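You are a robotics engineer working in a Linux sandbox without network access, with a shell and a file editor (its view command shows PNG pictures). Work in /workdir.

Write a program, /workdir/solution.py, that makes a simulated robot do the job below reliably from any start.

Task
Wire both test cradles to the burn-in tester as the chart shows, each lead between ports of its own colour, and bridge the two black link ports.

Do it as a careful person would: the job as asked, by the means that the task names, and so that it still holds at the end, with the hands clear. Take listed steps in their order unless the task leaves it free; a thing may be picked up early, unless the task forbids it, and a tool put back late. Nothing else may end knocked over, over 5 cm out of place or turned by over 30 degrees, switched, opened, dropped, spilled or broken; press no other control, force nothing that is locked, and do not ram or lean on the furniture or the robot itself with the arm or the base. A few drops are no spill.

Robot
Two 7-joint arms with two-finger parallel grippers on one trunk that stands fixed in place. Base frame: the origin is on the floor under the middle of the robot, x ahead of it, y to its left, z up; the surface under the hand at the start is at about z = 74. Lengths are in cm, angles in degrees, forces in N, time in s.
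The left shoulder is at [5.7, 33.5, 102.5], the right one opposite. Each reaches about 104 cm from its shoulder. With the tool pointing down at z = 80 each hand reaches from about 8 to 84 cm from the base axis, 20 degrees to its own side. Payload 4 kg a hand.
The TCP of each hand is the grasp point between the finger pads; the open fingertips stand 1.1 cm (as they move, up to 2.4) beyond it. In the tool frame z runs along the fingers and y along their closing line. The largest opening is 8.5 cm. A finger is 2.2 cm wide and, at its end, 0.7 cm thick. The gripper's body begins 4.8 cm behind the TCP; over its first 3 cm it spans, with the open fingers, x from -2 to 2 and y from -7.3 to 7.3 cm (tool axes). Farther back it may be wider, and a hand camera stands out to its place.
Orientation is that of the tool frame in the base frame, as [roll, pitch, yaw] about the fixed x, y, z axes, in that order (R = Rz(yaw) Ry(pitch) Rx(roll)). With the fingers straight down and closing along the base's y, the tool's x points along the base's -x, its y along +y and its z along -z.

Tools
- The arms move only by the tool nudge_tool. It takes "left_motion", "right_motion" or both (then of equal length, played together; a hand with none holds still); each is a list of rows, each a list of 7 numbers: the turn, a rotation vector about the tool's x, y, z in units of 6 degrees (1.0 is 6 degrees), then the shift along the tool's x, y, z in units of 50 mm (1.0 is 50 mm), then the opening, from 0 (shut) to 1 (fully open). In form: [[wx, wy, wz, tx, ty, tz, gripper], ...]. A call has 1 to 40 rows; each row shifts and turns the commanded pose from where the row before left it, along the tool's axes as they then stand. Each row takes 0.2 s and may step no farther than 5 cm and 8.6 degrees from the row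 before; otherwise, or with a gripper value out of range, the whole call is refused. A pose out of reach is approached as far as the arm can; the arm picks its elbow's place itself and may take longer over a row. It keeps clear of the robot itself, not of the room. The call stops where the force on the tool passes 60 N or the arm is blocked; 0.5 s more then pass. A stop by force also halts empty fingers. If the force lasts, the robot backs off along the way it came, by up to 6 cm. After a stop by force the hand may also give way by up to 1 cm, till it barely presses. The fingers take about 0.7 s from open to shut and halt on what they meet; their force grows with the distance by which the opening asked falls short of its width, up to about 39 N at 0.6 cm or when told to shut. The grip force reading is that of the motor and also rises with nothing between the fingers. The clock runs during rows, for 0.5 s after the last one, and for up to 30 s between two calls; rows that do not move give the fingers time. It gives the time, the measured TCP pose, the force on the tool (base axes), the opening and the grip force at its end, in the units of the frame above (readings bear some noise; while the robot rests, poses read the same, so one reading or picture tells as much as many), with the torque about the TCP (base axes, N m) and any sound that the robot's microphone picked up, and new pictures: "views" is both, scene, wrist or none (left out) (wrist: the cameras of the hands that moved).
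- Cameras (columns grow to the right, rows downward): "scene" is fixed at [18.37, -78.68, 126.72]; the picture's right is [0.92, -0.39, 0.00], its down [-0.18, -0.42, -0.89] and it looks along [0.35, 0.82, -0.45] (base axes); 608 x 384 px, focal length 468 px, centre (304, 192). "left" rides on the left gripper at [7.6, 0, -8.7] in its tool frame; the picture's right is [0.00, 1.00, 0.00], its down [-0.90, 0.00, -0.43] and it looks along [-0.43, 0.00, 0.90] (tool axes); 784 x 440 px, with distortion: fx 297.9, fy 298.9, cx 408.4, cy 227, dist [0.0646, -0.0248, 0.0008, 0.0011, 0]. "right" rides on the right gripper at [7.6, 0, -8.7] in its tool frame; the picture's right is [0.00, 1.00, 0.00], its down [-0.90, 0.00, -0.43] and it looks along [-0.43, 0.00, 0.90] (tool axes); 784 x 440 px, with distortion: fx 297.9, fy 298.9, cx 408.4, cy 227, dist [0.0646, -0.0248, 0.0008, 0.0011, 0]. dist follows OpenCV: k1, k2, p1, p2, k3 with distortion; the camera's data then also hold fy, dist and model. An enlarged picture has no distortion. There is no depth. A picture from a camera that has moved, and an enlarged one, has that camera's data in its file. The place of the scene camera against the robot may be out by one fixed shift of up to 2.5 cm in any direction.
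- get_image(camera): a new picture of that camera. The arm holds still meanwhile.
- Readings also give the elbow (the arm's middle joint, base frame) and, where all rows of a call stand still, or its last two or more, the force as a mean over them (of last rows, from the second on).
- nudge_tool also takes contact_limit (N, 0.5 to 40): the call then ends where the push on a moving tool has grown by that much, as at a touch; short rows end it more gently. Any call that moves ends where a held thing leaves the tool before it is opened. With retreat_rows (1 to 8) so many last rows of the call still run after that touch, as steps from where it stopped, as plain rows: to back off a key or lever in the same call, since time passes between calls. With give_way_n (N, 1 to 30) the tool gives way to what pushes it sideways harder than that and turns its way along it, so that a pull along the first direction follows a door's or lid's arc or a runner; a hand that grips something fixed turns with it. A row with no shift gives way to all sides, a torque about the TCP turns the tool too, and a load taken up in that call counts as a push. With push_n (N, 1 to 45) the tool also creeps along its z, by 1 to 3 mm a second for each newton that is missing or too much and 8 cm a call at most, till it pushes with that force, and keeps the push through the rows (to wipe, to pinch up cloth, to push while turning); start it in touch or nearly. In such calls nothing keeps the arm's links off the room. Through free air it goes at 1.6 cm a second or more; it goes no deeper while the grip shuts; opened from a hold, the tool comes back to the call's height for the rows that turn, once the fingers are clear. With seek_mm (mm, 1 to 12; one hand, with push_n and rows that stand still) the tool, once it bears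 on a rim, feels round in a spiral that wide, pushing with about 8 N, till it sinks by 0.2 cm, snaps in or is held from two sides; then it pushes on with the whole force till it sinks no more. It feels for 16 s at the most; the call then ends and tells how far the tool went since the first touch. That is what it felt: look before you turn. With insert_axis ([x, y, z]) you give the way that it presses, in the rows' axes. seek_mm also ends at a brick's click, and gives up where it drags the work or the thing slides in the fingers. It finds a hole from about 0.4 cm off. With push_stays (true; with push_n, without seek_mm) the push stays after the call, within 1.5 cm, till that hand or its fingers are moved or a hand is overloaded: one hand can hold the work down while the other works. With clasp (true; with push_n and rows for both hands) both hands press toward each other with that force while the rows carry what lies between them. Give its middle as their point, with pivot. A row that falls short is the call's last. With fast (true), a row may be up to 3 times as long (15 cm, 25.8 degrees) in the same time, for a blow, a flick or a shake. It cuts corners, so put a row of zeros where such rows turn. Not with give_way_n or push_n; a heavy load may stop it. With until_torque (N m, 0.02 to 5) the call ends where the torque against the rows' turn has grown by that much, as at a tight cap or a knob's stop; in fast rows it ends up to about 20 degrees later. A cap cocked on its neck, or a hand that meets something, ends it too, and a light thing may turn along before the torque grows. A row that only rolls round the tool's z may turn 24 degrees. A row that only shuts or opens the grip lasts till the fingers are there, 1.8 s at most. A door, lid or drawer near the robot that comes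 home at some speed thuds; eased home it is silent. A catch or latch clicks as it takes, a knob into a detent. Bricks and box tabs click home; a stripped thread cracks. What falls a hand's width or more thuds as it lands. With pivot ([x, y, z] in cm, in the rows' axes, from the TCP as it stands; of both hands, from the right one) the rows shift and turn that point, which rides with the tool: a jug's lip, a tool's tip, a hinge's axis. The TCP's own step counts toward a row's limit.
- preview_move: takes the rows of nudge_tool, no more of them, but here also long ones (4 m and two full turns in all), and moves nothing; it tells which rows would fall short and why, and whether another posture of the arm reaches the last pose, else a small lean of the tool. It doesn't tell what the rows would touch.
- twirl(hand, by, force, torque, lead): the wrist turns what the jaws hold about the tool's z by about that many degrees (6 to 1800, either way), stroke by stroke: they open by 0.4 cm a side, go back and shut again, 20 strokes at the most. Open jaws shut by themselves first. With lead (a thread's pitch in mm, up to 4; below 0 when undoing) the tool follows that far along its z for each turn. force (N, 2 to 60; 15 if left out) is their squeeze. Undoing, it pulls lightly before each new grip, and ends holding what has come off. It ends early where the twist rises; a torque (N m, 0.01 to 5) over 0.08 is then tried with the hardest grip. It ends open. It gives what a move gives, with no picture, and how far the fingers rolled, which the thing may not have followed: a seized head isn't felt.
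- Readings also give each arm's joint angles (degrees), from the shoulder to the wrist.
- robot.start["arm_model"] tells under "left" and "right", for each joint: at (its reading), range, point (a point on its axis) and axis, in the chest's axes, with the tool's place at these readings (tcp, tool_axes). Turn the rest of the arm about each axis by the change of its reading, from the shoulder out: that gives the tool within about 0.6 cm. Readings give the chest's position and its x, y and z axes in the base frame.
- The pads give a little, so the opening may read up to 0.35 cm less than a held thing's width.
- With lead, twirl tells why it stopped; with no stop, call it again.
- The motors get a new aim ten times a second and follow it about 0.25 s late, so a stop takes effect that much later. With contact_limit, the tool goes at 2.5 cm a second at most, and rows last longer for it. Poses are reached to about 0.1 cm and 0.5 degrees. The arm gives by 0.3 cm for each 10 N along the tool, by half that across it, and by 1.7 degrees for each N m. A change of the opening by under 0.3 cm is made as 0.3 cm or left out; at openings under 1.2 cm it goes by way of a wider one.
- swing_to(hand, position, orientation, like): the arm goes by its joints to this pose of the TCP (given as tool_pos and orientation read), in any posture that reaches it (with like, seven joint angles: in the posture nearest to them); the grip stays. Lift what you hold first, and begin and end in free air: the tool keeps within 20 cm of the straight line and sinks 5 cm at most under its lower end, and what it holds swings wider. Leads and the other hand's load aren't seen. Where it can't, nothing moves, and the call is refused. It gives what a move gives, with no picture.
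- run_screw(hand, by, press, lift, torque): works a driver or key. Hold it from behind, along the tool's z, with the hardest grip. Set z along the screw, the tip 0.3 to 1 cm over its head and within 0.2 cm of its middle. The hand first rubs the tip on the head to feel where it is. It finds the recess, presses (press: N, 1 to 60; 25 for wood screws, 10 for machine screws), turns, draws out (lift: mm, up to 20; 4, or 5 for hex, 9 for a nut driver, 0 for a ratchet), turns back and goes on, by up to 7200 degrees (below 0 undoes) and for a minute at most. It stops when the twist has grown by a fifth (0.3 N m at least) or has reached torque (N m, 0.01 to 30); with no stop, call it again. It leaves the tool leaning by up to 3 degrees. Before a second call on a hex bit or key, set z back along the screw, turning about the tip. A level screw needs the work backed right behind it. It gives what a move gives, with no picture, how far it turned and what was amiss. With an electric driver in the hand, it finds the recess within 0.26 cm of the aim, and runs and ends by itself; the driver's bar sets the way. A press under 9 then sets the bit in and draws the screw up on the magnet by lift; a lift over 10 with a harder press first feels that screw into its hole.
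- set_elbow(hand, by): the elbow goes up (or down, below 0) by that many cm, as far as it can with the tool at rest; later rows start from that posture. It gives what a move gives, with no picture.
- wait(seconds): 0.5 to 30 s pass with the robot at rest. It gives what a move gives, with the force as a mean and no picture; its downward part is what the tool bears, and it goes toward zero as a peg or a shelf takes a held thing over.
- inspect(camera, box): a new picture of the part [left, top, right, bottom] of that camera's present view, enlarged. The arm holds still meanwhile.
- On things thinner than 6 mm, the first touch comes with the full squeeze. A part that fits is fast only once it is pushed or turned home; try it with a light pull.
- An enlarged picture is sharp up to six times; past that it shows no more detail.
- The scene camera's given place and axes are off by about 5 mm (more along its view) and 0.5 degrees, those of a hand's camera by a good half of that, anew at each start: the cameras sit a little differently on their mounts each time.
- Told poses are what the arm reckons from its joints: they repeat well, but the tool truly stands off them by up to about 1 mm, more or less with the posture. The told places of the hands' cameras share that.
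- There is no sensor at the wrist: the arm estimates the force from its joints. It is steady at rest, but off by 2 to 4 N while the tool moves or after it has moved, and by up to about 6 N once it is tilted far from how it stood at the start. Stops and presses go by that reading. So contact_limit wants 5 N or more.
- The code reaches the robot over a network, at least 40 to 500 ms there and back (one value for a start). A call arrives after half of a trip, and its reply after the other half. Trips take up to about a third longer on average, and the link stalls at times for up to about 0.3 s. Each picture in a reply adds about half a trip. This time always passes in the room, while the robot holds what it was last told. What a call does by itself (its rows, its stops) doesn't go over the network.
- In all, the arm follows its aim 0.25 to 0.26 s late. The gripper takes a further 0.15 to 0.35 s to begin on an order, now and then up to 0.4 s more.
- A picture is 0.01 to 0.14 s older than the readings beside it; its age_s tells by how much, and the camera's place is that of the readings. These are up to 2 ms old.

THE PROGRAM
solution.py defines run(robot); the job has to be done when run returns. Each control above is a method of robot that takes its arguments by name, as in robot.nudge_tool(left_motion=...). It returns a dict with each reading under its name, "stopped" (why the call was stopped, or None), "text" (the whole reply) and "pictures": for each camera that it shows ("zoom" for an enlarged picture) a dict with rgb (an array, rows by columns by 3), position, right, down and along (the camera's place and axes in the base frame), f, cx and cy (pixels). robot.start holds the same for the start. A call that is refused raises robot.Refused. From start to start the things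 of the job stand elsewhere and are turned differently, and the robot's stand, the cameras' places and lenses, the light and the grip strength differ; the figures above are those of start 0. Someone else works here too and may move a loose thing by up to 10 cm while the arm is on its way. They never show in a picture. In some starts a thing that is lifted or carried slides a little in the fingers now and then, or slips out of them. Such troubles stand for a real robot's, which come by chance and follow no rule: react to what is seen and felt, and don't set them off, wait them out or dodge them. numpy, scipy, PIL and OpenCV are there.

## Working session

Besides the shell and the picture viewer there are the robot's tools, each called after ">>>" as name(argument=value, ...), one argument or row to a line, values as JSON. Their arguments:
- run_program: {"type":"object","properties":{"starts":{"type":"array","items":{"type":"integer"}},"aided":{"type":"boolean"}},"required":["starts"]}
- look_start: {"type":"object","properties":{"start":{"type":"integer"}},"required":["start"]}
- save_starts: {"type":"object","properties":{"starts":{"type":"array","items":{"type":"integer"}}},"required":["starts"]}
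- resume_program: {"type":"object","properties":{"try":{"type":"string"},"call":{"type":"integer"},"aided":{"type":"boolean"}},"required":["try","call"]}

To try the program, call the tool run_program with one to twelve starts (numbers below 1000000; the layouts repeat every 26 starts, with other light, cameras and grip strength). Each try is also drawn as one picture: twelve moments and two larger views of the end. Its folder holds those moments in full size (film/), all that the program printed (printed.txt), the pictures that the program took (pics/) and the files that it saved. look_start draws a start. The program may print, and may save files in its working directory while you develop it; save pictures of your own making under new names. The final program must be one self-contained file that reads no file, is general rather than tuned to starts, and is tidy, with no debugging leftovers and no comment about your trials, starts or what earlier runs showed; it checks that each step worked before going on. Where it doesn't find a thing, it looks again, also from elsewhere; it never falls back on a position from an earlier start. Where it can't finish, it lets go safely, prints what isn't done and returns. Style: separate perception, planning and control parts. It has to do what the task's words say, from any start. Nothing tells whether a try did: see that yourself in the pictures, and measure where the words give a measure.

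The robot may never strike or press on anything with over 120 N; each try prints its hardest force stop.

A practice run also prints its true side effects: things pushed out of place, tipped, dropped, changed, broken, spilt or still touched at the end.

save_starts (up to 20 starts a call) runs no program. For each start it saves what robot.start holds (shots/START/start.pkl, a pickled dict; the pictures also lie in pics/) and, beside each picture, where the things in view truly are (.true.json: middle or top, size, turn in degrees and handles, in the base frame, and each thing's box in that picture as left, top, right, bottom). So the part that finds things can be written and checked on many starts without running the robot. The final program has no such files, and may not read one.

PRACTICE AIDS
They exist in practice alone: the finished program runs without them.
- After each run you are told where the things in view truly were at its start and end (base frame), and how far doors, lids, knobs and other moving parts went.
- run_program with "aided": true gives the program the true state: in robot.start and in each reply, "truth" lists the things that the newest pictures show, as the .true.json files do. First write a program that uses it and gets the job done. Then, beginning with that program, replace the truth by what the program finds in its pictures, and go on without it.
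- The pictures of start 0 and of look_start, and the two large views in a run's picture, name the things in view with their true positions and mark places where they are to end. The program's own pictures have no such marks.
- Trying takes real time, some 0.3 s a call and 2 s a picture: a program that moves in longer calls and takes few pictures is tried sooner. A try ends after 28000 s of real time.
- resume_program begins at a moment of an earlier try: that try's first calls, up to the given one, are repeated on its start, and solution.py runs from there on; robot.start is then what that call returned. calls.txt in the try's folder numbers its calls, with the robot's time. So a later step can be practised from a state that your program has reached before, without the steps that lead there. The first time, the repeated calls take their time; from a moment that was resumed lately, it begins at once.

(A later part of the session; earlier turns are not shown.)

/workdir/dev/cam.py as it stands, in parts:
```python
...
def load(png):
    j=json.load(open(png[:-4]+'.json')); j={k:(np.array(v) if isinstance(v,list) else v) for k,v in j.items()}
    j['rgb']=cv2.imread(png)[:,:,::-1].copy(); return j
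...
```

```bash
cd /workdir && cat src/d_plan.py src/e_arm.py
```

```text
# ======================================================================
# Planning
# ======================================================================

GRIP_TILT = 10.0
GRIP_STATION = -0.5
SLIDE_COST = 2.0
CARRY_HEIGHT = 7.0


@dataclass
class Grasp:
    """Where the fingers shut, and how they get there.

    Where cords hang over the plug, the shut fingers come down beside them, at
    the offset given as entry, and push them aside before they open. The plug
    is drawn back to that offset before it is lifted.
    """
    tool: Pose
    opening: float
    cost: float
    entry: np.ndarray = None


@dataclass
class Step:
    """Take a plug to a port or, with no port, to a place where it is easier to take."""
    plug: Plug
    grasp: Grasp
    cost: float
    port: int = None
    place: Pose = None


def calibration_poses(rig, hand):
    """Tool poses that show the hand's ports from many sides."""
    s = SIDE[hand]
    stances = [(-10, 0, 14, 0, 35, 0), (-9, -9, 13, 35, 25, 0), (-9, 4, 13, -20, 25, 0), (-7, 0, 14, 0, 20, 20),
               (-7, 0, 14, 0, 20, -20), (-5, 6, 9, 0, 8, 0), (-5, -6, 9, 0, 8, 0), (-8, -16, 11, 0, 20, 0)]
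    return [rig.frame @ Pose([x, s * (18 + y), z], fingers_down(s * yaw, tilt, s * roll))
            for x, y, z, yaw, tilt, roll in stances]


def survey_poses(rig, hand, shift=(0, 0)):
    """Tool poses whose pictures together cover the leads on the hand's side."""
    s = SIDE[hand]
    stances = [(-21, -6), (-6, 2), (-7, 19), (-5, 36), (-21, 28), (-23, 11)]
    if hand == "right":
        stances = [(x, 1.15 * y) for x, y in stances]
    return [rig.frame @ Pose([x + shift[0], s * y + shift[1], 20], fingers_down(0, -5)) for x, y in stances]


def survey_bounds(rig, hand):
    """Two corners of the space in which the hand looks for leads."""
    near, far = (-16, 44) if hand == "left" else (-54, 14)
    return rig.frame.p + [-40, near, 0.1], rig.frame.p + [8, far, 8.0]


def own_ports(hand):
    """The pairs of ports that the hand can reach."""
    return CHART[:4] + CHART[8:] if hand == "left" else CHART[4:]


def laid_flat(pose, table):
    """A plug's pose without its roll, and set down on the table if it is nearly there."""
    heading = np.degrees(np.arctan2(pose.R[1, 0], pose.R[0, 0]))
    pitch = -np.degrees(np.arcsin(pose.R[2, 0]))
    if abs(pitch) < 4 and pose.p[2] < table + BODY_HALF_WIDTH + 0.3:
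        return Pose([*pose.p[:2], table + BODY_HALF_WIDTH], turn("z", heading))
    return Pose(pose.p, turn("z", heading) @ turn("y", pitch))


def lowest_tip(tool, opening):
    """The height of the fingertips' lowest corner."""
    return tool.to_world([0, 0, fingertip_reach(opening)])[2] - PAD_HALF_LENGTH * abs(tool.R[2, 0])


def tool_through(point, axes, lowest, opening):
    """The tool pose with these axes whose z runs through the point and whose fingertips end at this height."""
    tool = Pose(point, axes)
    return tool.shifted(axes[:, 2] * (lowest - lowest_tip(tool, opening)) / axes[2, 2])


def raised(tool, lowest):
    """The tool drawn back along its z until the fingertips are at this height."""
    return tool_through(tool.p, tool.R, lowest, 2 * BODY_HALF_WIDTH)


class Surroundings:
    """What lies near one plug: hard things, to be missed, and cords, which give way."""

    SHAPE = np.vstack([grid_points([-1.3, -0.55, 0.1], [1.31, 0.56, 0.11], 0.2),
                       grid_points([-2.4, 0, 0], [2.9, 0.1, 0.1], 0.2)])

    def __init__(self, scene, rig, clutter, plug):
        def near(parts, radius):
            points = np.vstack(parts + [np.zeros((0, 3))])
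            return points[np.linalg.norm(points[:, :2] - plug.pose.p[:2], axis=1) < radius]

        boxes = rig.frame.to_world(np.vstack([grid_points(low, high + 0.01, (high - low)[2] / 12)
                                              for low, high in rig.boxes()]))
        seated = [other.pose.to_world(np.vstack([self.SHAPE, PLUG_BODY])) for other in scene.plugs if other.port is not None]
        self.table = rig.table
        self.fixed = near([boxes[~rig.in_boxes(boxes, -0.3)], clutter] + seated, 16)
        self.plugs = near([other.pose.to_world(self.SHAPE) for other in scene.loose if other is not plug], 13)
        self.cords = near([scene.cords], 15)

    def blocked(self, tool, opening):
        return in_gripper(self.plugs, tool, opening, 0.15).any() or in_gripper(self.fixed, tool, opening, 0.25).any()

    def cramped(self, tool, opening):
        return in_gripper(self.plugs, tool, opening, 0.35).any() or in_gripper(self.fixed, tool, opening, 0.6).any()

    def bumps(self, pose):
        """Whether a plug in this pose would run into another one or into something fixed."""
        for points, margin in ((self.plugs, -0.15), (self.fixed, 0.3)):
            x, y, z = pose.to_local(points).T
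            if ((abs(x - 0.2) < 2.7) & (abs(y) < np.where(abs(x) < 1.5, 0.65, 0.3) + margin) & (z < 1.5)).any():
                return True
        return False

    def cord_length(self, tool, ahead, half_width, heights):
        """How much cord lies in a rectangle round the tool's z, between two heights over the table."""
        x, y, _ = tool.to_local(self.cords).T
        z = self.cords[:, 2] - self.table
        inside = (-x > ahead[0]) & (-x < ahead[1]) & (abs(y) < half_width) & (z > heights[0]) & (z <= heights[1])
        return max(0.0, inside.sum() / 15 - 0.15)

    def lifting_cost(self, tool, top):
        """How likely a plug that is lifted here takes a cord along."""
        top -= self.table
        return (3.0 * min(self.cord_length(tool, (0.0, 3.9), 0.8, (top - 0.45, 99)), 2)
                + 0.8 * min(self.cord_length(tool, (-2.4, 0.0), 0.7, (top - 0.2, 99)), 2))

    def way_in(self, tool, pose, opening, lifts):
        """The best offset by which the fingers come and go, or None for straight down and up, and its cost."""
        top = pose.p[2] + BODY_HALF_WIDTH
        heights = (top - self.table - 0.3, 99)
        straight = 2.0 * self.cord_length(tool, (-1.3, 1.3), opening / 2 + 0.7, heights)
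        options = [(straight + lifts * self.lifting_cost(tool, top), None)]
        if options[0][0] > 0.8:
            level = sweeping_pose(tool, top)
            for radius, angle in itertools.product((1.2, 2.0, 3.0, 4.2, 5.5), range(0, 360, 30)):
                offset = turn("z", tool.yaw + angle) @ [radius, 0, 0]
                if any(self.blocked(level.shifted(k * offset), 0.0) for k in (1.0, 0.5, 0.0)):
                    continue
                cost = 0.7 + 0.2 * radius + 2.0 * self.cord_length(level.shifted(offset), (-1.3, 1.3), 1.2, heights)
                cost += 0.15 * max(radius - 2, 0) * self.cord_length(level.shifted(offset / 2), (-1.1, 1.1), 0.8, heights)
                if lifts:
                    cost += self.lifting_cost(tool.shifted(offset), top) + 0.3 * max(np.cos(np.radians(angle)), 0)
                    cost += 1.0 * (self.bumps(pose.shifted(offset)) or self.blocked(tool.shifted(offset), 1.3))
                    cost += 9.0 * in_gripper(self.fixed, tool.shifted(offset), 1.3, 0.2).any()
                options.append((cost, offset))
        return min(options, key=lambda option: option[0])


def sweeping_pose(tool, top):
    """The upright tool just over a plug whose top is at this height."""
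    return tool_through(raised(tool, top).to_world([0, 0, fingertip_reach(0.0)]), fingers_down(tool.yaw), top + 0.15, 0.0)


def grips(pose, around):
    """The ways in which the fingers fit round a plug's body, best first."""
    underside = max(pose.p[2] - BODY_HALF_WIDTH, around.table)
    found = []
    for (opening, side, skew, penalty), station in itertools.product(
            [(2.6, 0, 0, 0), (2.1, 0, 0, 0.2), (2.1, 0.2, 0, 0.4), (2.1, -0.2, 0, 0.4), (1.8, 0.05, 0, 0.7),
             (1.8, -0.05, 0, 0.7), (3.0, 0, 16, 1.5), (3.0, 0, -16, 1.5)], (GRIP_STATION, GRIP_STATION - 0.4)):
        point, axes = pose.to_world([station, side, 0]), pose.R @ fingers_down(skew, GRIP_TILT)
        tool = tool_through(point, axes, underside + 0.2, opening)
        if around.blocked(tool, opening):
            continue
        cost = penalty + 0.6 * (station != GRIP_STATION) + 0.8 * around.cramped(tool, opening)
        if underside < around.table + 0.25 and around.cord_length(tool, (-1.2, 1.2), opening / 2 + 0.7, (0, 0.65)) > 0:
            tool, cost = tool_through(point, axes, around.table + 0.4, opening), cost + 0.5
        cost += 1.0 * around.cord_length(tool, (-1.2, 1.2), opening / 2 + 0.5, (underside - around.table + 0.65, 1.1))
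        found.append(Grasp(tool, opening, cost))
    return sorted(found, key=lambda grasp: grasp.cost)


def body_grasps(pose, around):
    """Ways to take a plug so that it can be plugged in, best first."""
    found = grips(pose, around)
    if not found:
        return []
    extra, entry = around.way_in(found[0].tool, pose, found[0].opening, lifts=True)
    return [Grasp(grasp.tool, grasp.opening, grasp.cost + extra, entry) for grasp in found]


def presses(pose, around):
    """Ways to set the shut fingers on top of a plug in order to slide it, best first."""
    found = []
    for side, skew in itertools.product((0, 0.35, -0.35), (0, 45, -45, 90, -90, 180)):
        tool = tool_through(pose.to_world([0, side, 0]), fingers_down(pose.yaw + skew), pose.p[2] + BODY_HALF_WIDTH, 0.0)
        if not around.blocked(tool, 0.0):
            beside = in_gripper(around.plugs, tool.shifted(-0.8 * UP), 0.0, 0.1).sum()
            found.append(Grasp(tool, 0.0, 0.2 * (side != 0) + abs(skew) / 200 + min(0.2 * beside, 3)))
    found.sort(key=lambda grasp: grasp.cost)
    if not found:
        return []
    extra, entry = around.way_in(found[0].tool, pose, 0.6, lifts=False)
    return [Grasp(grasp.tool, 0.0, grasp.cost + extra, entry) for grasp in found]


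def better_places(pose, around, rig, turn_by):
    """Poses to which a plug could be slid so that it is easier to take, with their costs, best first."""
    top = pose.p[2] + BODY_HALF_WIDTH
    heights = (top - around.table - 0.3, 99)
    options = []
    for radius, angle in itertools.product((1.5, 2.5, 4.0, 6.0), range(30, 360, 30)):
        offset = turn("z", pose.yaw + angle) @ [radius, 0, 0]
        place = Pose([*(pose.p + offset)[:2], around.table + BODY_HALF_WIDTH], turn("z", pose.yaw + turn_by))
        x, y, _ = rig.frame.to_local(place.p)
        found = grips(place, around)
        if not found or x < -27 or y > max(34, rig.frame.to_local(pose.p)[1]):
            continue
        tool = found[0].tool
        cost = found[0].cost + 0.2 * radius + around.lifting_cost(tool, top)
        cost += 2.0 * around.cord_length(tool, (-1.3, 1.3), 2.0, heights)
        cost += 2.0 * any(around.bumps(pose.shifted(k * offset)) for k in (0.35, 0.7, 1.0))
        cost += 0.3 * radius * around.cord_length(tool.shifted(-offset / 2), (-1.1, 1.1), 0.8, heights)
        options.append((cost, place))
    return sorted(options, key=lambda option: option[0])


def covering(port, lead, scene, rig):
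    """How much a cord from this port would hang over the other leads' loose plugs."""
    spots = [rig.port_pose(port).to_local(other.pose.to_world([0.7, 0, 0])) for other in scene.loose if other not in lead]
    return sum(0.8 * np.exp(-(y / 2.2) ** 2) for x, y, _ in spots if x > -17)


def opening_moves(first, scene, rig, hand):
    """The port for a free lead's first plug, and the trouble that this is likely to cause.

    The left plug goes to the left port so that the cord is not twisted. The
    cord's spring then swings the second plug away from the first one.
    """
    second = first.partner
    used = {plug.port for plug in scene.plugs}
    side = np.sign((second.pose.p - first.pose.p) @ rig.leftward)
    for pair in own_ports(hand):
        if PORT_COLOUR[pair[0]] == first.colour and not used & set(pair):
            port = pair[int(side > 0)]
            cost = sum(covering(k, (first, second), scene, rig) for k in pair) + 0.5 * (side != SIDE[hand])
            cost += 0.03 * abs((rig.ports[port] - first.pose.p) @ rig.leftward)
            cost += np.clip(side * (rig.ports[port] - second.pose.p) @ rig.leftward / 1.5 + 1.5, 0, 2.5)
            for other in scene.loose:
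                x, y, _ = (other.pose.p - second.pose.p) @ rig.frame.R
                if other not in (first, second) and -5 < x < 8 and side * y > 0:
                    cost += np.clip((7 - side * y) / 2, 0, 1.5)
            yield port, cost


def outermost(plug, scene, hand):
    """Whether no other free lead of the plug's colour lies further to the hand's side."""
    def offset(one):
        return SIDE[hand] * (one.pose.p[1] + one.partner.pose.p[1])

    return all(offset(other) <= offset(plug) for other in scene.loose
               if other.colour == plug.colour and other.partner is not None and other.partner.port is None)


def destinations(scene, rig, hand):
    """The (plug, port, cost) that could come next; a lead that has been begun is finished first."""
    used = {plug.port for plug in scene.plugs}
    for plug in scene.loose:
        if plug.partner is None:
            continue
        if plug.partner.port is not None:
            for pair in own_ports(hand):
                if plug.partner.port in pair:
                    yield from ((plug, port, -6.0) for port in pair if port not in used)
        elif outermost(plug, scene, hand):
            yield from ((plug, port, cost) for port, cost in opening_moves(plug, scene, rig, hand))


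def plan_steps(scene, rig, clutter, hand, mishaps):
    """What the hand could do next, best first; mishaps are the steps that have failed."""
    def penalty(plug, slides):
        return 2.5 * sum(np.linalg.norm(step.plug.pose.p - plug.pose.p) < 1.2 and (step.port is None) == slides
                         for step in mishaps)

    steps, wanted = [], []
    for plug, port, cost in destinations(scene, rig, hand):
        around, pose = Surroundings(scene, rig, clutter, plug), laid_flat(plug.pose, rig.table)
        steps += [Step(plug, grasp, cost + grasp.cost + penalty(plug, False), port) for grasp in body_grasps(pose, around)]
        wanted.append((cost, plug, pose, around))
    best = min((step.cost for step in steps), default=np.inf)
    for cost, plug, pose, around in sorted(wanted, key=lambda item: item[0])[:2]:
        heading = wrap(pose.yaw - rig.yaw)
        awkward = not -40 < SIDE[hand] * heading < 130
        if cost + SLIDE_COST < best or awkward:
            places = better_places(pose, around, rig, -np.clip(heading, -60, 60) if awkward else 0.0)
            for (extra, place), grasp in itertools.product(places[int(penalty(plug, True) > 0):][:2], presses(pose, around)):
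                steps.append(Step(plug, grasp, cost + SLIDE_COST + extra + grasp.cost + penalty(plug, True), place=place))
    return sorted(steps, key=lambda step: step.cost)


# ======================================================================
# Control: one arm
# ======================================================================

MAX_ROWS = 40
ZOOM_BOX = [318, 225, 498, 395]


class Arm:
    """Moves one hand through poses given in the base frame, and takes its pictures."""

    def __init__(self, robot, hand):
        self.robot, self.hand = robot, hand
        self.camera = Camera()
        self.opening = FULL_OPENING
        self._note(robot.start)

    def _note(self, reply):
        self.reply = reply
        self.pose = Pose(reply[f"{self.hand}_tool_pos"],
                         Rotation.from_euler("xyz", reply[f"{self.hand}_orientation"], degrees=True).as_matrix())
        self.width = reply[f"{self.hand}_gripper_width"]
        self.force = np.array(reply[f"{self.hand}_ft_force"])

    def _rows(self, poses, step, degrees=8.0):
        """Rows that lead in straight lines from the tool's pose through the given ones."""
        rows, at = [], self.pose
        for goal in poses:
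            spin = Rotation.from_matrix(at.R.T @ goal.R).as_rotvec(degrees=True)
            count = int(np.ceil(max(np.linalg.norm(goal.p - at.p) / step, np.linalg.norm(spin) / degrees, 0.1)))
            for k in range(count):
                axes = at.R @ Rotation.from_rotvec(spin * k / count, degrees=True).as_matrix()
                rows.append([*(spin / count / 6), *((goal.p - at.p) @ axes / count / 5)])
            at = goal
        return rows

    def _motion(self, rows):
        return {f"{self.hand}_motion": [[*map(float, row), self.opening / FULL_OPENING] for row in rows]}

    def _play(self, rows, views="none", **options):
        for first in range(0, len(rows), MAX_ROWS):
            last = first + MAX_ROWS >= len(rows)
            self._note(self.robot.nudge_tool(**self._motion(rows[first:first + MAX_ROWS]),
                                             views=views if last else "none", **options))
            if self.reply["stopped"]:
                return False
        return True

    def move(self, *poses, step=4.0, opening=None, **options):
        """Go through the poses; False if the arm was stopped on the way."""
        if opening is not None:
            self.opening = opening
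        return self._play(self._rows(poses, step), **options)

    def hold(self, rows=2, opening=None, **options):
        """Stand still, while the fingers move or the tool presses."""
        if opening is not None:
            self.opening = opening
        return self._play([[0.0] * 6] * rows, **options)

    def reaches(self, *poses):
        return "fall short" not in self.robot.preview_move(**self._motion(self._rows(poses, 15.0, 30.0)))["text"]

    def view(self, box=None):
        """A new picture of the hand's camera, or of a part of it enlarged."""
        if box is None:
            picture = self.robot.get_image(camera=self.hand)["pictures"][self.hand]
        else:
            picture = self.robot.inspect(camera=self.hand, box=box)["pictures"]["zoom"]
        return View(picture, self.camera, self.pose, max(self.width, 0.0))

    def view_from(self, pose, opening=FULL_OPENING):
        self.move(pose, pose, opening=opening)
        return self.view()

    def heard(self, sound):
        return any(sound in line for line in self.reply["text"].splitlines() if line.startswith("heard"))
```

```bash
cd /workdir && cat src/f_job.py; cat dev/hooks.py dev/build.sh dev/lg.sh dev/sum.py dev/off.py dev/story.py dev/pick.py; nproc
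```

```text
# ======================================================================
# Control: handling plugs
# ======================================================================

TOUCH = 9.0
TRAVEL_HEIGHT = 11.0
READY_SPREAD = np.array([0.5, 0.5, 0.02, 0.5, 1.0, 10.0])
HELD_SPREAD = np.array([0.3, 0.15, 0.15, 0.5, 3.0, 1.0])
PUSH_STIFFNESS = 20.0


class Failed(Exception):
    """A step did not work."""


class Worker:
    """One arm together with its own map of the ports and of what stands about."""

    def __init__(self, robot, hand):
        self.arm, self.hand = Arm(robot, hand), hand
        self.rig = self.clutter = None

    def park(self):
        self.arm.move(Pose([45, 40 * SIDE[self.hand], NOMINAL_TABLE + 28], fingers_down(0, 10)), opening=FULL_OPENING)

    def look_for_rig(self):
        for x, y, z in ((46, 6, 24), (44, 0, 28), (44, 14, 28), (38, 6, 30), (52, 6, 28)):
            rig = find_rig(self.arm.view_from(Pose([x, y * SIDE[self.hand], NOMINAL_TABLE + z], fingers_down(0, 30))))
            if rig is not None:
                return rig
        return None

    def map_ports(self, rough):
        """Calibrate the camera on the ports; True if all the ports on this side were seen well."""
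        views = []
        for shift in (0, 2):
            views += [self.arm.view_from(pose.shifted(shift * UP)) for pose in calibration_poses(rough, self.hand)]
            error, rig, support = calibrate(views, rough)
            LOG('CAL', error, rig.frame.p, support)
            if support[np.ravel(own_ports(self.hand))].min() >= 2:
                self.arm.camera.mount_error, self.rig = error, rig
                return True
        return False

    def survey(self, plugged, shift):
        poses = survey_poses(self.rig, self.hand, shift)
        first = np.argmin([np.linalg.norm(pose.p - self.arm.pose.p) for pose in poses])
        views = [self.arm.view_from(pose) for pose in poses[first:] + poses[:first]]
        low, high = survey_bounds(self.rig, self.hand)
        if self.clutter is None:
            self.clutter = find_clutter(views, self.rig, low, high)
        return read_scene(views, self.rig, low, high, plugged)

    def withdraw(self, aside=None):
        """Let go and rise clear of everything, working loose from any cord that has caught on the fingers."""
        arm, height = self.arm, self.rig.table + TRAVEL_HEIGHT + 3
        if arm.opening < 1.0 < arm.width:
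            arm.hold(opening=min(arm.width + 0.6, FULL_OPENING))
        if aside is not None:
            arm.move(arm.pose.shifted(0.3 * UP), arm.pose.shifted(0.3 * UP + aside), step=0.5, contact_limit=TOUCH)
        start = raised(arm.pose, lowest_tip(arm.pose, arm.width) + 1.0)
        for ahead, opening in ((0, arm.opening), (1, 3.5), (-2, 3.5), (0, 6.0)):
            if lowest_tip(arm.pose, arm.width) > height - 1:
                return
            if opening != arm.opening or ahead:
                arm.move(start, start.shifted(ahead * self.rig.inward), step=0.5, opening=opening, contact_limit=TOUCH)
            arm.move(raised(arm.pose, height), step=1.0, contact_limit=TOUCH)

    def can_do(self, step):
        tool = step.grasp.tool
        goal = step.place if step.port is None else self.rig.seat(step.port).shifted(self.rig.inward)
        return self.arm.reaches(raised(tool, self.rig.table + TRAVEL_HEIGHT), tool,
                                goal @ laid_flat(step.plug.pose, self.rig.table).inverse() @ tool)

    def approach(self, plug, grasp):
        """Bring the fingers just over a plug and look at it again.

        Returns the plug's pose and the grasp's tool pose, both corrected.
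        """
        arm, table = self.arm, self.rig.table
        lying = laid_flat(plug.pose, table)
        top = lying.p[2] + BODY_HALF_WIDTH
        ready = raised(grasp.tool, top + 0.25)
        if grasp.entry is None:
            path, opening = [ready], grasp.opening
        else:
            level = sweeping_pose(grasp.tool, top)
            path, opening = [level.shifted(grasp.entry), level, ready], 0.0
        arm.move(raised(path[0], table + TRAVEL_HEIGHT), opening=opening)
        arm.move(*path, step=1.0, contact_limit=TOUCH)
        if np.linalg.norm(arm.pose.p - ready.p) > 0.7:
            raise Failed("something is in the way of the fingers")
        arm.hold(opening=grasp.opening)
        seen, quality = fit_plug([arm.view()], plug.colour, lying, READY_SPREAD)
        LOG('  ready', _n[0] - 1, 'q', quality, lying.to_local(seen.p), seen.yaw - lying.yaw)
        if quality < 0.4:
            raise Failed("the plug is not where it was")
        seen = laid_flat(seen, table)
        return seen, seen @ lying.inverse() @ grasp.tool

    def slide(self, step):
        """Press a fingertip on a plug and slide it to a better place."""
        arm = self.arm
        pose, tool = self.approach(step.plug, step.grasp)
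        arm.move(tool.shifted(0.2 * UP), tool, step=0.5, contact_limit=TOUCH)
        goal = Pose(arm.pose.p + (step.place.p - pose.p) * [1, 1, 0], turn("z", step.place.yaw - pose.yaw) @ arm.pose.R)
        arm.move(*[arm.pose] * 6, goal, step=0.4, push_n=8)

    def take(self, plug, grasp):
        """Shut the fingers on a plug's body. Returns the plug's pose in the tool's frame."""
        arm = self.arm
        pose, tool = self.approach(plug, grasp)
        arm.move(raised(tool, pose.p[2] + BODY_HALF_WIDTH + 0.2), tool, step=0.5, contact_limit=TOUCH)
        if np.linalg.norm(arm.pose.p - tool.p) > 0.3:
            raise Failed("the fingers came down on something")
        arm.hold(opening=0.0)
        if not 1.1 < arm.width < 1.45:
            raise Failed("the fingers did not shut on the plug alone")
        held = arm.pose.inverse() @ pose
        return Pose(held.p * [1, 0, 1], turn("y", np.degrees(np.arctan2(-held.R[2, 0], held.R[0, 0]))))

    def tool_for(self, held, hole, gap):
        """The tool pose that puts the pin's tip so far before the hole."""
        return Pose(hole - (PIN_TIP + gap) * self.rig.inward, self.rig.frame.R) @ held.inverse()

    def gap(self, held, hole):
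        return (hole - (self.arm.pose @ held).to_world([PIN_TIP, 0, 0])) @ self.rig.inward

    def carry(self, held, hole, aside):
        """Lift the plug over the others and bring it down in front of the hole."""
        arm, rig = self.arm, self.rig
        low = [] if aside is None else [arm.pose.shifted(0.2 * UP), arm.pose.shifted(0.2 * UP + aside)]
        lifted = raised(([arm.pose] + low)[-1], rig.table + CARRY_HEIGHT)
        clear = lifted.shifted(-max(0, rig.frame.to_local((lifted @ held).p)[0] + 4.5) * rig.inward)
        goal = self.tool_for(held, hole, 1.2)
        over = goal.shifted((CARRY_HEIGHT + rig.table - lowest_tip(goal, arm.width)) * UP)
        if not arm.move(*low, lifted, clear, over, goal, step=1.0, contact_limit=TOUCH + 3) or arm.width < 1.0:
            raise Failed("the plug was held back or slipped out on the way")

    def sight(self, colour, held, hole):
        """Look at the held plug and the hole in one picture; returns both, corrected."""
        view = self.arm.view(ZOOM_BOX)
        seen, quality = fit_plug([view], colour, view.tool @ held, HELD_SPREAD)
        pixel = locate_port(view, Pose(hole, self.rig.frame.R), 0.5, 0.45)
        before = hole
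        if pixel is not None:
            ray = view.rays(pixel)
            hole = view.pose.p + ray * ((hole - view.pose.p) @ self.rig.inward) / (ray @ self.rig.inward)
        d = (view.tool @ held).inverse() @ seen
        LOG('  sight', view.index, 'q', quality, d.p, Rotation.from_matrix(d.R).as_rotvec(degrees=True), 'hole', None if pixel is None else hole - before)
        if quality > 0.4:
            held = view.tool.inverse() @ seen
        return held, hole

    def plug_in(self, step):
        arm, rig = self.arm, self.rig
        held = self.take(step.plug, step.grasp)
        hole = rig.ports[step.port]
        self.carry(held, hole, step.grasp.entry)
        held, hole = self.sight(step.plug.colour, held, hole)
        arm.move(self.tool_for(held, hole, 0.5), step=0.5)
        arm.move(self.tool_for(held, hole, -0.6), step=0.25, contact_limit=7)
        LOG('  gap', self.gap(held, hole))
        if self.gap(held, hole) > -0.35:
            axis = (rig.inward @ arm.pose.R).tolist()
            arm.hold(rows=4, push_n=22, seek_mm=5, insert_axis=axis)
            LOG('  seek gap', self.gap(held, hole))
            if self.gap(held, hole) > -0.6:
                raise Failed("the pin did not find the hole")
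        home = BODY_HALF_LENGTH - PIN_TIP
        arm.move(arm.pose.shifted((self.gap(held, hole) - home + 1.2) * rig.inward), step=0.3, contact_limit=34)
        LOG('  HOME', step.port, self.gap(held, hole) - home, arm.heard('snap'), arm.force)
        push = -arm.force @ rig.inward
        arm.move(arm.pose.shifted(-max(push - 3, 0) / PUSH_STIFFNESS * rig.inward), step=0.5)
        LOG('  relaxed', (arm.pose @ held).to_world([2.2, 0, 0]) - hole, arm.force)
        if self.gap(held, hole) > home + 0.15 or arm.width < 1.1:
            raise Failed("the plug did not go home")


# ======================================================================
# Control: the job
# ======================================================================

def wire_side(worker, plugged, wanted):
    """Plug in the leads on one hand's side until none is left or nothing more can be done."""
    mishaps, looks = [], 0
    for _ in range(24):
        if not wanted - plugged and len(plugged & set(CHART[-1])) != 1 or len(mishaps) > 6:
            break
        scene = worker.survey(plugged, (0, 0))
        t = time.time()
        steps = plan_steps(scene, worker.rig, worker.clutter, worker.hand, mishaps)
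        step = next((step for step in steps[:40] if worker.can_do(step)), None)
        if step is None:
            LOG('NOSTEP', len(steps))
            break
        LOG('STEP', COLOUR_NAME[step.plug.colour], step.plug.pose.p, round(step.plug.pose.yaw), 'port', step.port, 'cost', step.cost, step.grasp.cost, 'open', step.grasp.opening, 'tip', lowest_tip(step.grasp.tool, 1.3) - worker.rig.table, 'entry', step.grasp.entry, 'place', None if step.place is None else step.place.p, 'cpu', time.time() - t)
        aside = None
        try:
            if step.port is None:
                mishaps.append(step)
                worker.slide(step)
            else:
                worker.plug_in(step)
                plugged.add(step.port)
        except Failed as reason:
            LOG('FAILED', reason)
            mishaps.append(step)
        worker.withdraw(aside)


def run(robot):
    workers = [Worker(robot, hand) for hand in SIDE]
    plugged = set()
    workers[1].park()
    rig = workers[0].look_for_rig()
    for worker, wanted in zip(workers, (range(8), range(8, 18))):
        if worker.map_ports(rig):
            rig = worker.rig
            wire_side(worker, plugged, set(wanted))
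            worker.survey(plugged, (0, 0))
        worker.park()
    print("missing", sorted(set(range(18)) - plugged))


# ---- development hooks ----
import pickle, time, os, sys, traceback
_log = open('log.txt', 'w')
def LOG(*a):
    print(*[np.round(x, 2).tolist() if isinstance(x, np.ndarray) else (round(float(x), 2) if isinstance(x, (float, np.floating)) else x) for x in a], file=_log, flush=True)
_n = [0]; _calls = [0]
_vi = View.__init__
def _view_init(self, picture, camera, tool, opening):
    _vi(self, picture, camera, tool, opening); self.index = _n[0]; _n[0] += 1
    with open('views.pkl', 'ab') as f: pickle.dump((self.index, camera.mount_error, camera.table_colour, tool.p, tool.R, opening), f)
View.__init__ = _view_init
_pl = Arm._play
def _play(self, rows, views='none', **o):
    ok = _pl(self, rows, views, **o); r = self.reply; h = self.hand
    extra = [l for l in r['text'].split('\n') if l and not l.startswith(('left', 'right', 'chest', 'clock'))]
    LOG('   mv', h[0], 't', r['clock'], len(rows), o, r[h + '_tool_pos'], r[h + '_orientation'], 'F', r[h + '_ft_force'], 'w', self.width, 'j7', r[h + '_joint angles'][6], extra)
    return ok
Arm._play = _play
_rs = read_scene
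def read_scene(views, rig, low, high, plugged):
    t = time.time(); sc = _rs(views, rig, low, high, plugged)
    with open('scenes.pkl', 'ab') as f: pickle.dump(([v.index for v in views], rig.ports, low, high, list(plugged)), f)
    LOG('SCENE', views[0].index, 'cpu', time.time() - t, ' '.join('%s%s(%.1f,%.1f,%.1f|%d q%.2f%s)' % (COLOUR_NAME[p.colour][:3], '' if p.port is None else p.port, *(p.pose.p - [0, 0, 74]), p.pose.yaw, p.quality, '' if p.partner else ' single') for p in sc.plugs if p.port is None or not p.partner))
    return sc
#!/bin/bash
cd /workdir
if [ "$1" = final ]; then cat src/*.py > solution.py; else cat src/*.py dev/hooks.py $1 > solution.py; fi
python -c "compile(open('/workdir/solution.py').read(),'s','exec')"
#!/bin/bash
# lg.sh run : log without moves
grep -v "^   mv" /workdir/runs/$1/log.txt | cut -c1-${2:-260}
import sys,glob,re
# sum.py prefix : steps and anything unusual
for d in sorted(glob.glob(f'/workdir/runs/{sys.argv[1]}*')):
    print('==',d.split('/')[-1]); line=''; first=None
    for l in open(d+'/log.txt'):
        l=l.rstrip()
        if l.startswith('SCENE'): first=l.split()[1]
        elif l.startswith('STEP'):
            if line: print(line)
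            m=re.match(r'STEP (\w+) \[(.*?), (.*?), (.*?)\] (\S+) port (\S+) cost (\S+) (\S+) open (\S+) tip (\S+) entry (.*) place (.*) cpu',l)
            c,x,y,z,yaw,port,cost,gc,op,tip,en,pl=m.groups()
            line=f'{first} {c[:3]}({float(x):.0f},{float(y):.0f}|{yaw})>{port if port!="None" else pl} g{float(gc):.1f}'+('' if en=='None' else ' e'+en.replace(', 0.0]',']').replace(' ',''))
        elif l.startswith('  ready'):
            m=re.search(r'q (\S+) \[(.*?), (.*?),',l)
            if m and (float(m[1])<0.7 or abs(float(m[2]))>0.3 or abs(float(m[3]))>0.3): line+=f' rq{m[1]}({m[2]},{m[3]})'
        elif l.startswith('  sight'):
            m=re.search(r'sight (\d+) q (\S+) \[(.*?), (.*?), (.*?)\] \[.*?, (.*?),',l)
            if float(m[2])<0.55 or abs(float(m[3]))>0.2 or abs(float(m[6]))>2 or 'None' in l: line+=f' s{m[1]}q{m[2]}({m[3]},{m[5]},{m[6]}){"nohole" if "None" in l else ""}'
        elif l.startswith('  seek'): line+=' SEEK'+l.split()[-1]
        elif l.startswith('  HOME'):
            p=l.split()
            if abs(float(p[2]))>0.1 or p[3]!='True': line+=f' home{p[2]}{p[3]}'
        elif l.startswith(('FAILED','NOSTEP','NOTE')): line+=' '+l
        elif 'passed its limit' in l: line+=' FORCESTOP'
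    print(line)
import sys,glob,json,os,time
sys.path.insert(0,'/workdir/dev')
import cam as _cam
from montage import montage
LOG=lambda *a:None; _n=[0]
for _f in sorted(glob.glob('/workdir/src/*.py')): exec(compile(open(_f).read(),_f,'exec'))
np.set_printoptions(precision=2,suppress=True,linewidth=160)
def files(run): return [f for f in sorted(glob.glob(f'/workdir/runs/{run}/pics/*.png'),key=lambda f:(int(f.split('/')[-1].split('_')[0]),f)) if '/000_' not in f]
_a=np.radians(25.53)
MOUNT=Pose([7.6,0,-8.69],np.array([[0,1,0],[-np.cos(_a),0,-np.sin(_a)],[-np.sin(_a),0,np.cos(_a)]]).T)
def mkview(f,camera,opening=8.5):
    p=_cam.load(f); told=Pose(p['position'],np.column_stack([p['right'],p['down'],p['along']]))
    return View(p,camera,told@MOUNT.inverse(),opening)
PAL=np.zeros((256,3),np.uint8); PAL[0]=(200,200,200); PAL[1]=(0,0,255);PAL[2]=(255,0,0);PAL[3]=(0,180,0);PAL[4]=(0,220,255);PAL[5]=(0,0,0);PAL[9]=(255,0,255)
def bgr(v): return np.ascontiguousarray((v.rgb*140).clip(0,255).astype(np.uint8)[:,:,::-1])
def calib006(s):
    F=files(f'006_start{s}'); cams={'left':Camera(),'right':Camera()}
    rig0=find_rig(mkview(F[0],cams['left'])); out={}
    for h,o in(('left',1),('right',12)):
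        if h=='right': mkview(F[20],cams[h])
        vs=[mkview(f,cams[h]) for f in F[o:o+7]]
        e,rig,sup=calibrate(vs,rig0); cams[h].mount_error=e
        out[h]=(cams[h],rig,sup,F[o:o+11])
    return out
def draw_scene(sc,rig,low,high,clutter=None,res=12):
    W,H=int((high[1]-low[1])*res),int((high[0]-low[0])*res); im=np.full((H,W,3),225,np.uint8)
    px=lambda P:np.column_stack([(high[1]-P[:,1])*res,(high[0]-P[:,0])*res]).astype(int)
    P=sc.cords[np.argsort(sc.cords[:,2])]
    if clutter is not None:
        for q in px(clutter): cv2.circle(im,tuple(q),2,(200,120,200),-1)
    for q,p in zip(px(P),P):
        c=cv2.applyColorMap(np.uint8([[np.clip((p[2]-rig.table)/5*255,0,255)]]),cv2.COLORMAP_JET)[0,0]
        cv2.rectangle(im,tuple(q-1),tuple(q+1),tuple(map(int,c)),-1)
    for q in px(rig.ports): cv2.circle(im,tuple(q),3,(0,0,0),1)
    for p in sc.plugs:
        o=px(p.pose.to_world([[1.4,.65,0],[1.4,0,0],[3,0,0],[1.4,0,0],[1.4,-.65,0],[-1.4,-.65,0],[-1.4,.65,0]])); cv2.polylines(im,[o.astype(np.int32)],True,(255,0,255),1)
        if p.partner is not None: cv2.line(im,*map(tuple,px(np.array([p.pose.p,p.partner.pose.p]))),(255,200,0),1)
    return im
import pickle
def _loadall(f):
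    out=[]
    with open(f,'rb') as fh:
        while True:
            try: out.append(pickle.load(fh))
            except EOFError: return out
class Run:
    def __init__(s,name):
        s.name=name; d=f'/workdir/runs/{name}'; s.F=files(name); s.V=_loadall(d+'/views.pkl'); s.S=_loadall(d+'/scenes.pkl')
    def view(s,i):
        _,e,tc,p,R,o=s.V[i]; v=View(_cam.load(s.F[i]),Camera(e,tc),Pose(p,R),o); v.index=i; return v
    def args(s,first):
        idx,ports,low,high,plugged=next(x for x in s.S if x[0][0]==first)
        return [s.view(i) for i in idx],Rig(ports),low,high,plugged
def topview(v,rig,yc,hw=22,res=11,z=0.6,xr=(-32,4)):
    xs=rig.frame.p[0]+np.arange(xr[1],xr[0],-1/res); ys=np.arange(yc+hw,yc-hw,-1/res)
    X,Y=np.meshgrid(xs,ys,indexing='ij')
    return np.ascontiguousarray(sample(bgr(v),v.project(np.stack([X,Y,np.full_like(X,rig.table+z)],-1))))
from off import *
# story.py run [first last] : one top view for each survey
R=Run(sys.argv[1]); a,b=(int(sys.argv[2]),int(sys.argv[3])) if len(sys.argv)>2 else (0,9999); ims=[];lab=[]
for idx,ports,low,high,pl in R.S:
    if not a<=idx[0]<=b: continue
    rig=Rig(ports); s=1 if low[1]-rig.frame.p[1]>-30 else -1; yc=rig.frame.p[1]+s*17
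    i=min(idx,key=lambda i:np.linalg.norm(R.V[i][3][:2]-[rig.frame.p[0]-12,yc]))
    ims.append(topview(R.view(i),rig,yc,22,8.6,1.5,(-27,3))); lab.append(idx[0])
montage(ims,5,'/workdir/view/m1.png',1,lab)
import sys,glob
sys.path.insert(0,'/workdir/dev')
from montage import montage
# pick.py cols scale run:idx,idx ...
files=[];lab=[]
for a in sys.argv[3:]:
    run,idx=a.split(':'); fs=[f for f in sorted(glob.glob(f'/workdir/runs/{run}/pics/*.png'),key=lambda f:(int(f.split('/')[-1].split('_')[0]),f)) if '/000_' not in f]
    for i in idx.split(','):
        ii=range(int(i.split('~')[0]),int(i.split('~')[1])+1) if '~' in i else [int(i)]
        for j in ii: files.append(fs[j]); lab.append(f'{run[4:]}:{j}')
montage(files,int(sys.argv[1]),'/workdir/view/m1.png',float(sys.argv[2]),lab)
2
```

View /workdir/start0/pics/000_scene.png

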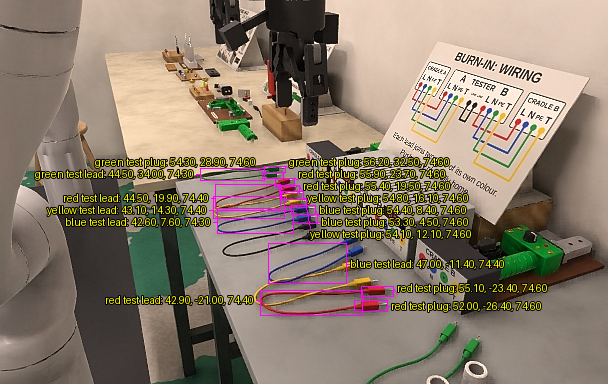

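```bash
cd /workdir && ls runs && python dev/sum.py 009 && cd dev && python story.py 009_start20
```

```text
003_start0
004_start0
005_start0
006_start0
006_start14
006_start20
006_start24
006_start3
006_start7
007_start20
008_start0
009_start0
009_start20
009_start24
== 009_start0
9 bla(52,-3|1)>9 g0.0
17 bla(55,3|28)>[55.58, 1.63, 74.64] g0.0
== 009_start20
9 red(57,30|-2)>4 g0.0
17 red(60,34|46)>0 g0.0
25 bla(56,6|-13)>9 g0.0
33 bla(64,14|21)>8 g0.0
41 gre(49,38|14)>6 g0.4
49 gre(51,40|93)>2 g0.0
57 blu(57,14|-4)>5 g0.2
65 blu(58,17|-18)>[57.76, 15.75, 74.65] g0.2
72 blu(58,16|-39)>1 g1.6 SEEK-1.5 home0.06False
== 009_start24
9 yel(61,23|33)>7 g0.0
17 yel(59,27|49)>3 g0.0
25 red(51,30|-14)>4 g0.0
33 red(56,35|57)>0 g0.5
41 gre(64,39|9)>6 g1.1 e[-0.7,-1.87]
49 gre(66,42|56)>[60.04, 42.23, 74.66] g0.2
56 gre(61,42|65)>2 g0.9 e[-1.09,0.5]
64 bla(57,6|2)>9 g0.0
72 bla(64,13|20)>8 g0.9 e[-0.77,-0.92]
```

View /workdir/view/m1.png

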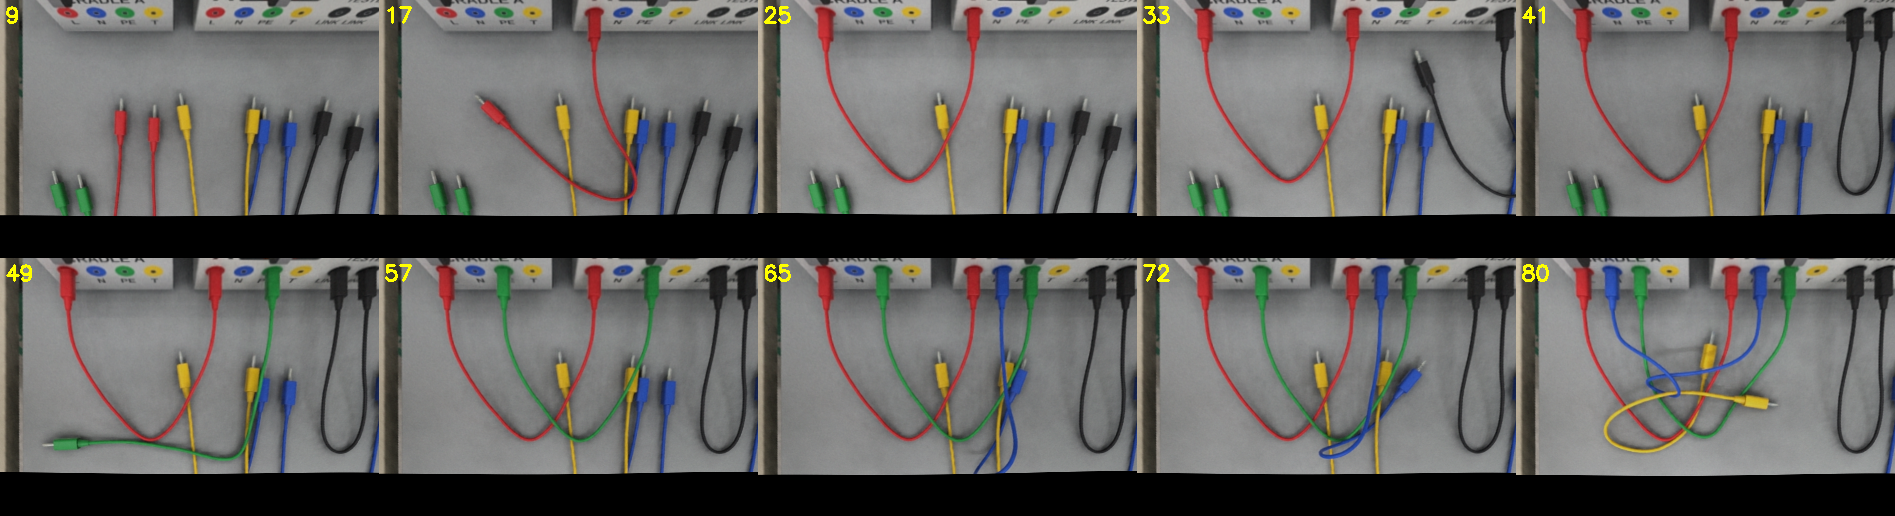

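```bash
cd /workdir && tail -5 runs/009_start20/log.txt | cut -c1-250; cat runs/009_start20/printed.txt | tail -20 | cut -c1-200; ls runs/009_start20; ls shots/0 shots/0/*; cat dev/t4.py dev/montage.py dev/cam.py
```

```text
   mv l t 492.5 6 {} [48.6, 36.51, 94.08] [-180.0, -5.0, 180.0] F [-1.5, -0.5, 0.1] w 8.51 j7 159.1 []
   mv l t 494.5 6 {} [46.44, 19.43, 94.0] [179.9, -5.0, 180.0] F [0.6, -0.4, 1.3] w 8.51 j7 137.9 []
   mv l t 496.5 6 {} [48.57, 2.56, 94.03] [179.9, -5.0, 180.0] F [-2.5, 1.3, 0.8] w 8.51 j7 124.3 []
   mv l t 498.6 6 {} [63.45, 10.57, 94.01] [-180.0, -5.0, 180.0] F [-0.7, 0.5, -0.3] w 8.51 j7 144.5 []
SCENE 80 cpu 5.57 blu(56.4,-1.8,0.7|-3 q0.97) blu(57.4,2.2,0.8|-4 q0.98) yel(54.5,-5.4,0.7|-9 q0.90 single) yel(55.8,19.7,1.0|-99 q0.97) yel(61.2,25.1,0.9|-12 q0.68)
Traceback (most recent call last):
  File "solution.py", line 1232, in run
    wire_side(worker, plugged, set(wanted))
    ~~~~~~~~~^^^^^^^^^^^^^^^^^^^^^^^^^^^^^^
  File "solution.py", line 1204, in wire_side
    steps = plan_steps(scene, worker.rig, worker.clutter, worker.hand, mishaps)
  File "solution.py", line 929, in plan_steps
    for (extra, place), grasp in itertools.product(places[penalty(plug, True) > 0:][:2], presses(pose, around)):
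                                                   ~~~~~~^^^^^^^^^^^^^^^^^^^^^^^^^^
TypeError: slice indices must be integers or None or have an __index__ method
calls.txt
film
film.png
log.txt
pics
printed.txt
scenes.pkl
solution.py
views.pkl
shots/0/start.pkl

shots/0:
pics
start.pkl

shots/0/pics:
000_left.json
000_left.png
000_left.true.json
000_right.json
000_right.png
000_right.true.json
000_scene.json
000_scene.png
000_scene.true.json
from off import *
import cProfile,pstats
R=Run('009_start20'); t=time.time(); a=R.args(72); print('views',time.time()-t)
cProfile.run('sc=read_scene(*a)','/tmp/p'); pstats.Stats('/tmp/p').sort_stats('cumtime').print_stats(16)
ims=[draw_scene(sc2,a[1],a[2],a[3]) for sc2 in [sc]]
for n,i in(('009_start20',80),('009_start24',49),('008_start0',183)):
    a=Run(n).args(i); ims.append(draw_scene(read_scene(*a),a[1],a[2],a[3]))
montage(ims,2,'/workdir/view/m1.png')
import pickle; print({k:[j['range'] for j in v['joints']] if 'joints' in v else v.keys() for k,v in pickle.load(open('/workdir/shots/0/start.pkl','rb'))['arm_model'].items() if isinstance(v,dict)})
import sys, cv2, numpy as np
def montage(files, cols, out, scale=1.0, labels=None):
    ims=[cv2.imread(f) if isinstance(f,str) else f for f in files]
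    h=max(i.shape[0] for i in ims); w=max(i.shape[1] for i in ims)
    rows=(len(ims)+cols-1)//cols
    M=np.zeros((rows*h,cols*w,3),np.uint8)
    for k,i in enumerate(ims):
        i=i.copy()
        if labels: cv2.putText(i,str(labels[k]),(5,22),0,0.7,(0,255,255),2)
        M[(k//cols)*h:(k//cols)*h+i.shape[0],(k%cols)*w:(k%cols)*w+i.shape[1]]=i
    if scale!=1: M=cv2.resize(M,None,fx=scale,fy=scale,interpolation=cv2.INTER_AREA if scale<1 else cv2.INTER_CUBIC)
    cv2.imwrite(out,M)
if __name__=='__main__':
    out,cols,scale=sys.argv[1],int(sys.argv[2]),float(sys.argv[3])
    montage(sys.argv[4:],cols,out,scale,[f.split('/')[-3]+'/'+f.split('/')[-1][:-4] if f.count('/')>=2 else f for f in sys.argv[4:]])
import numpy as np, cv2, json
def load(png):
    j=json.load(open(png[:-4]+'.json')); j={k:(np.array(v) if isinstance(v,list) else v) for k,v in j.items()}
    j['rgb']=cv2.imread(png)[:,:,::-1].copy(); return j
def project(p,P):
    d=np.asarray(P,float)-p['position']
    z=d@p['along']; x=d@p['right']/z; y=d@p['down']/z
    if 'dist' in p:
        k1,k2,p1,p2,k3=p['dist']; r2=x*x+y*y; g=1+k1*r2+k2*r2**2+k3*r2**3
        x,y=x*g+2*p1*x*y+p2*(r2+2*x*x), y*g+p1*(r2+2*y*y)+2*p2*x*y
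    return np.stack([p['cx']+p['f']*x,p['cy']+p.get('fy',p['f'])*y],-1)
def top(p,z=74.6,xr=(28,72),yr=(-50,50),res=8):
    xs=np.arange(xr[1],xr[0],-1/res); ys=np.arange(yr[1],yr[0],-1/res)
    X,Y=np.meshgrid(xs,ys,indexing='ij'); uv=project(p,np.stack([X,Y,np.full_like(X,z)],-1)).astype(np.float32)-0.5
    return cv2.remap(p['rgb'],uv[...,0],uv[...,1],cv2.INTER_LINEAR)
def rays(p,uv):
    uv=np.atleast_2d(np.asarray(uv,float))
    x=(uv[:,0]-p['cx'])/p['f']; y=(uv[:,1]-p['cy'])/p.get('fy',p['f'])
    if 'dist' in p:
        k1,k2,p1,p2,k3=p['dist']; x0,y0=x.copy(),y.copy()
        for _ in range(12):
            r2=x*x+y*y; g=1+k1*r2+k2*r2**2+k3*r2**3
            x,y=(x0-2*p1*x*y-p2*(r2+2*x*x))/g,(y0-p1*(r2+2*y*y)-2*p2*x*y)/g
    d=p['along']+x[:,None]*p['right']+y[:,None]*p['down']
    return d/np.linalg.norm(d,axis=1,keepdims=True)
def tri(obs):
    A=np.zeros((3,3)); b=np.zeros(3)
    for p,uv in obs:
        d=rays(p,uv)[0]; M=np.eye(3)-np.outer(d,d); A+=M; b+=M@p['position']
    return np.linalg.solve(A,b)
def hit(p,uv,n,c):
    d=rays(p,uv); n=np.asarray(n,float); t=(c-p['position']@n)/(d@n); return p['position']+t[:,None]*d
```

```bash
cd /workdir && python - <<'E'
import json,glob
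import numpy as np
j=json.load(open('shots/0/pics/000_left.true.json')); print(str(j)[:500])
for s in range(26):
    P={}
    for f in glob.glob(f'shots/{s}/pics/*.true.json'):
        j=json.load(open(f)); L=j if isinstance(j,list) else j.get('things',j)
        for t in L:
            n=t.get('name','')
            if 'plug' in n:
                p=t.get('middle') or t.get('top'); P[(n.split()[0][:3],round(p[0]),round(p[1],1))]=1
    print(s,' '.join(f'{c}{y:.0f}' for c,x,y in sorted(P,key=lambda k:-k[2])))
E
```

```text
{'time_s': 0.0, 'things': [{'name': 'red test lead', 'centre': [44.5, 19.9, 74.4], 'corners': [[52.7, 19.1, 74.6], [53.2, 23.2, 74.6], [37.0, 19.8, 74.2], [37.8, 17.2, 74.2]], 'top_z': 74.7, 'box': [392, 96, 438, 211]}, {'name': 'red test plug', 'centre': [55.9, 23.7, 74.6], 'size': [1.3, 1.3, 5.5], 'yaw': -80.0, 'tilt': 90, 'foot_top_z': [74.0, 75.3], 'box': [434, 210, 444, 241]}, {'name': 'red test plug', 'centre': [55.4, 19.5, 74.6], 'size': [1.3, 1.3, 5.5], 'yaw': -82.0, 'tilt': 90, 'foot_toTraceback (most recent call last):
  File "<stdin>", line 11, in <module>
TypeError: 'NoneType' object is not subscriptable
```

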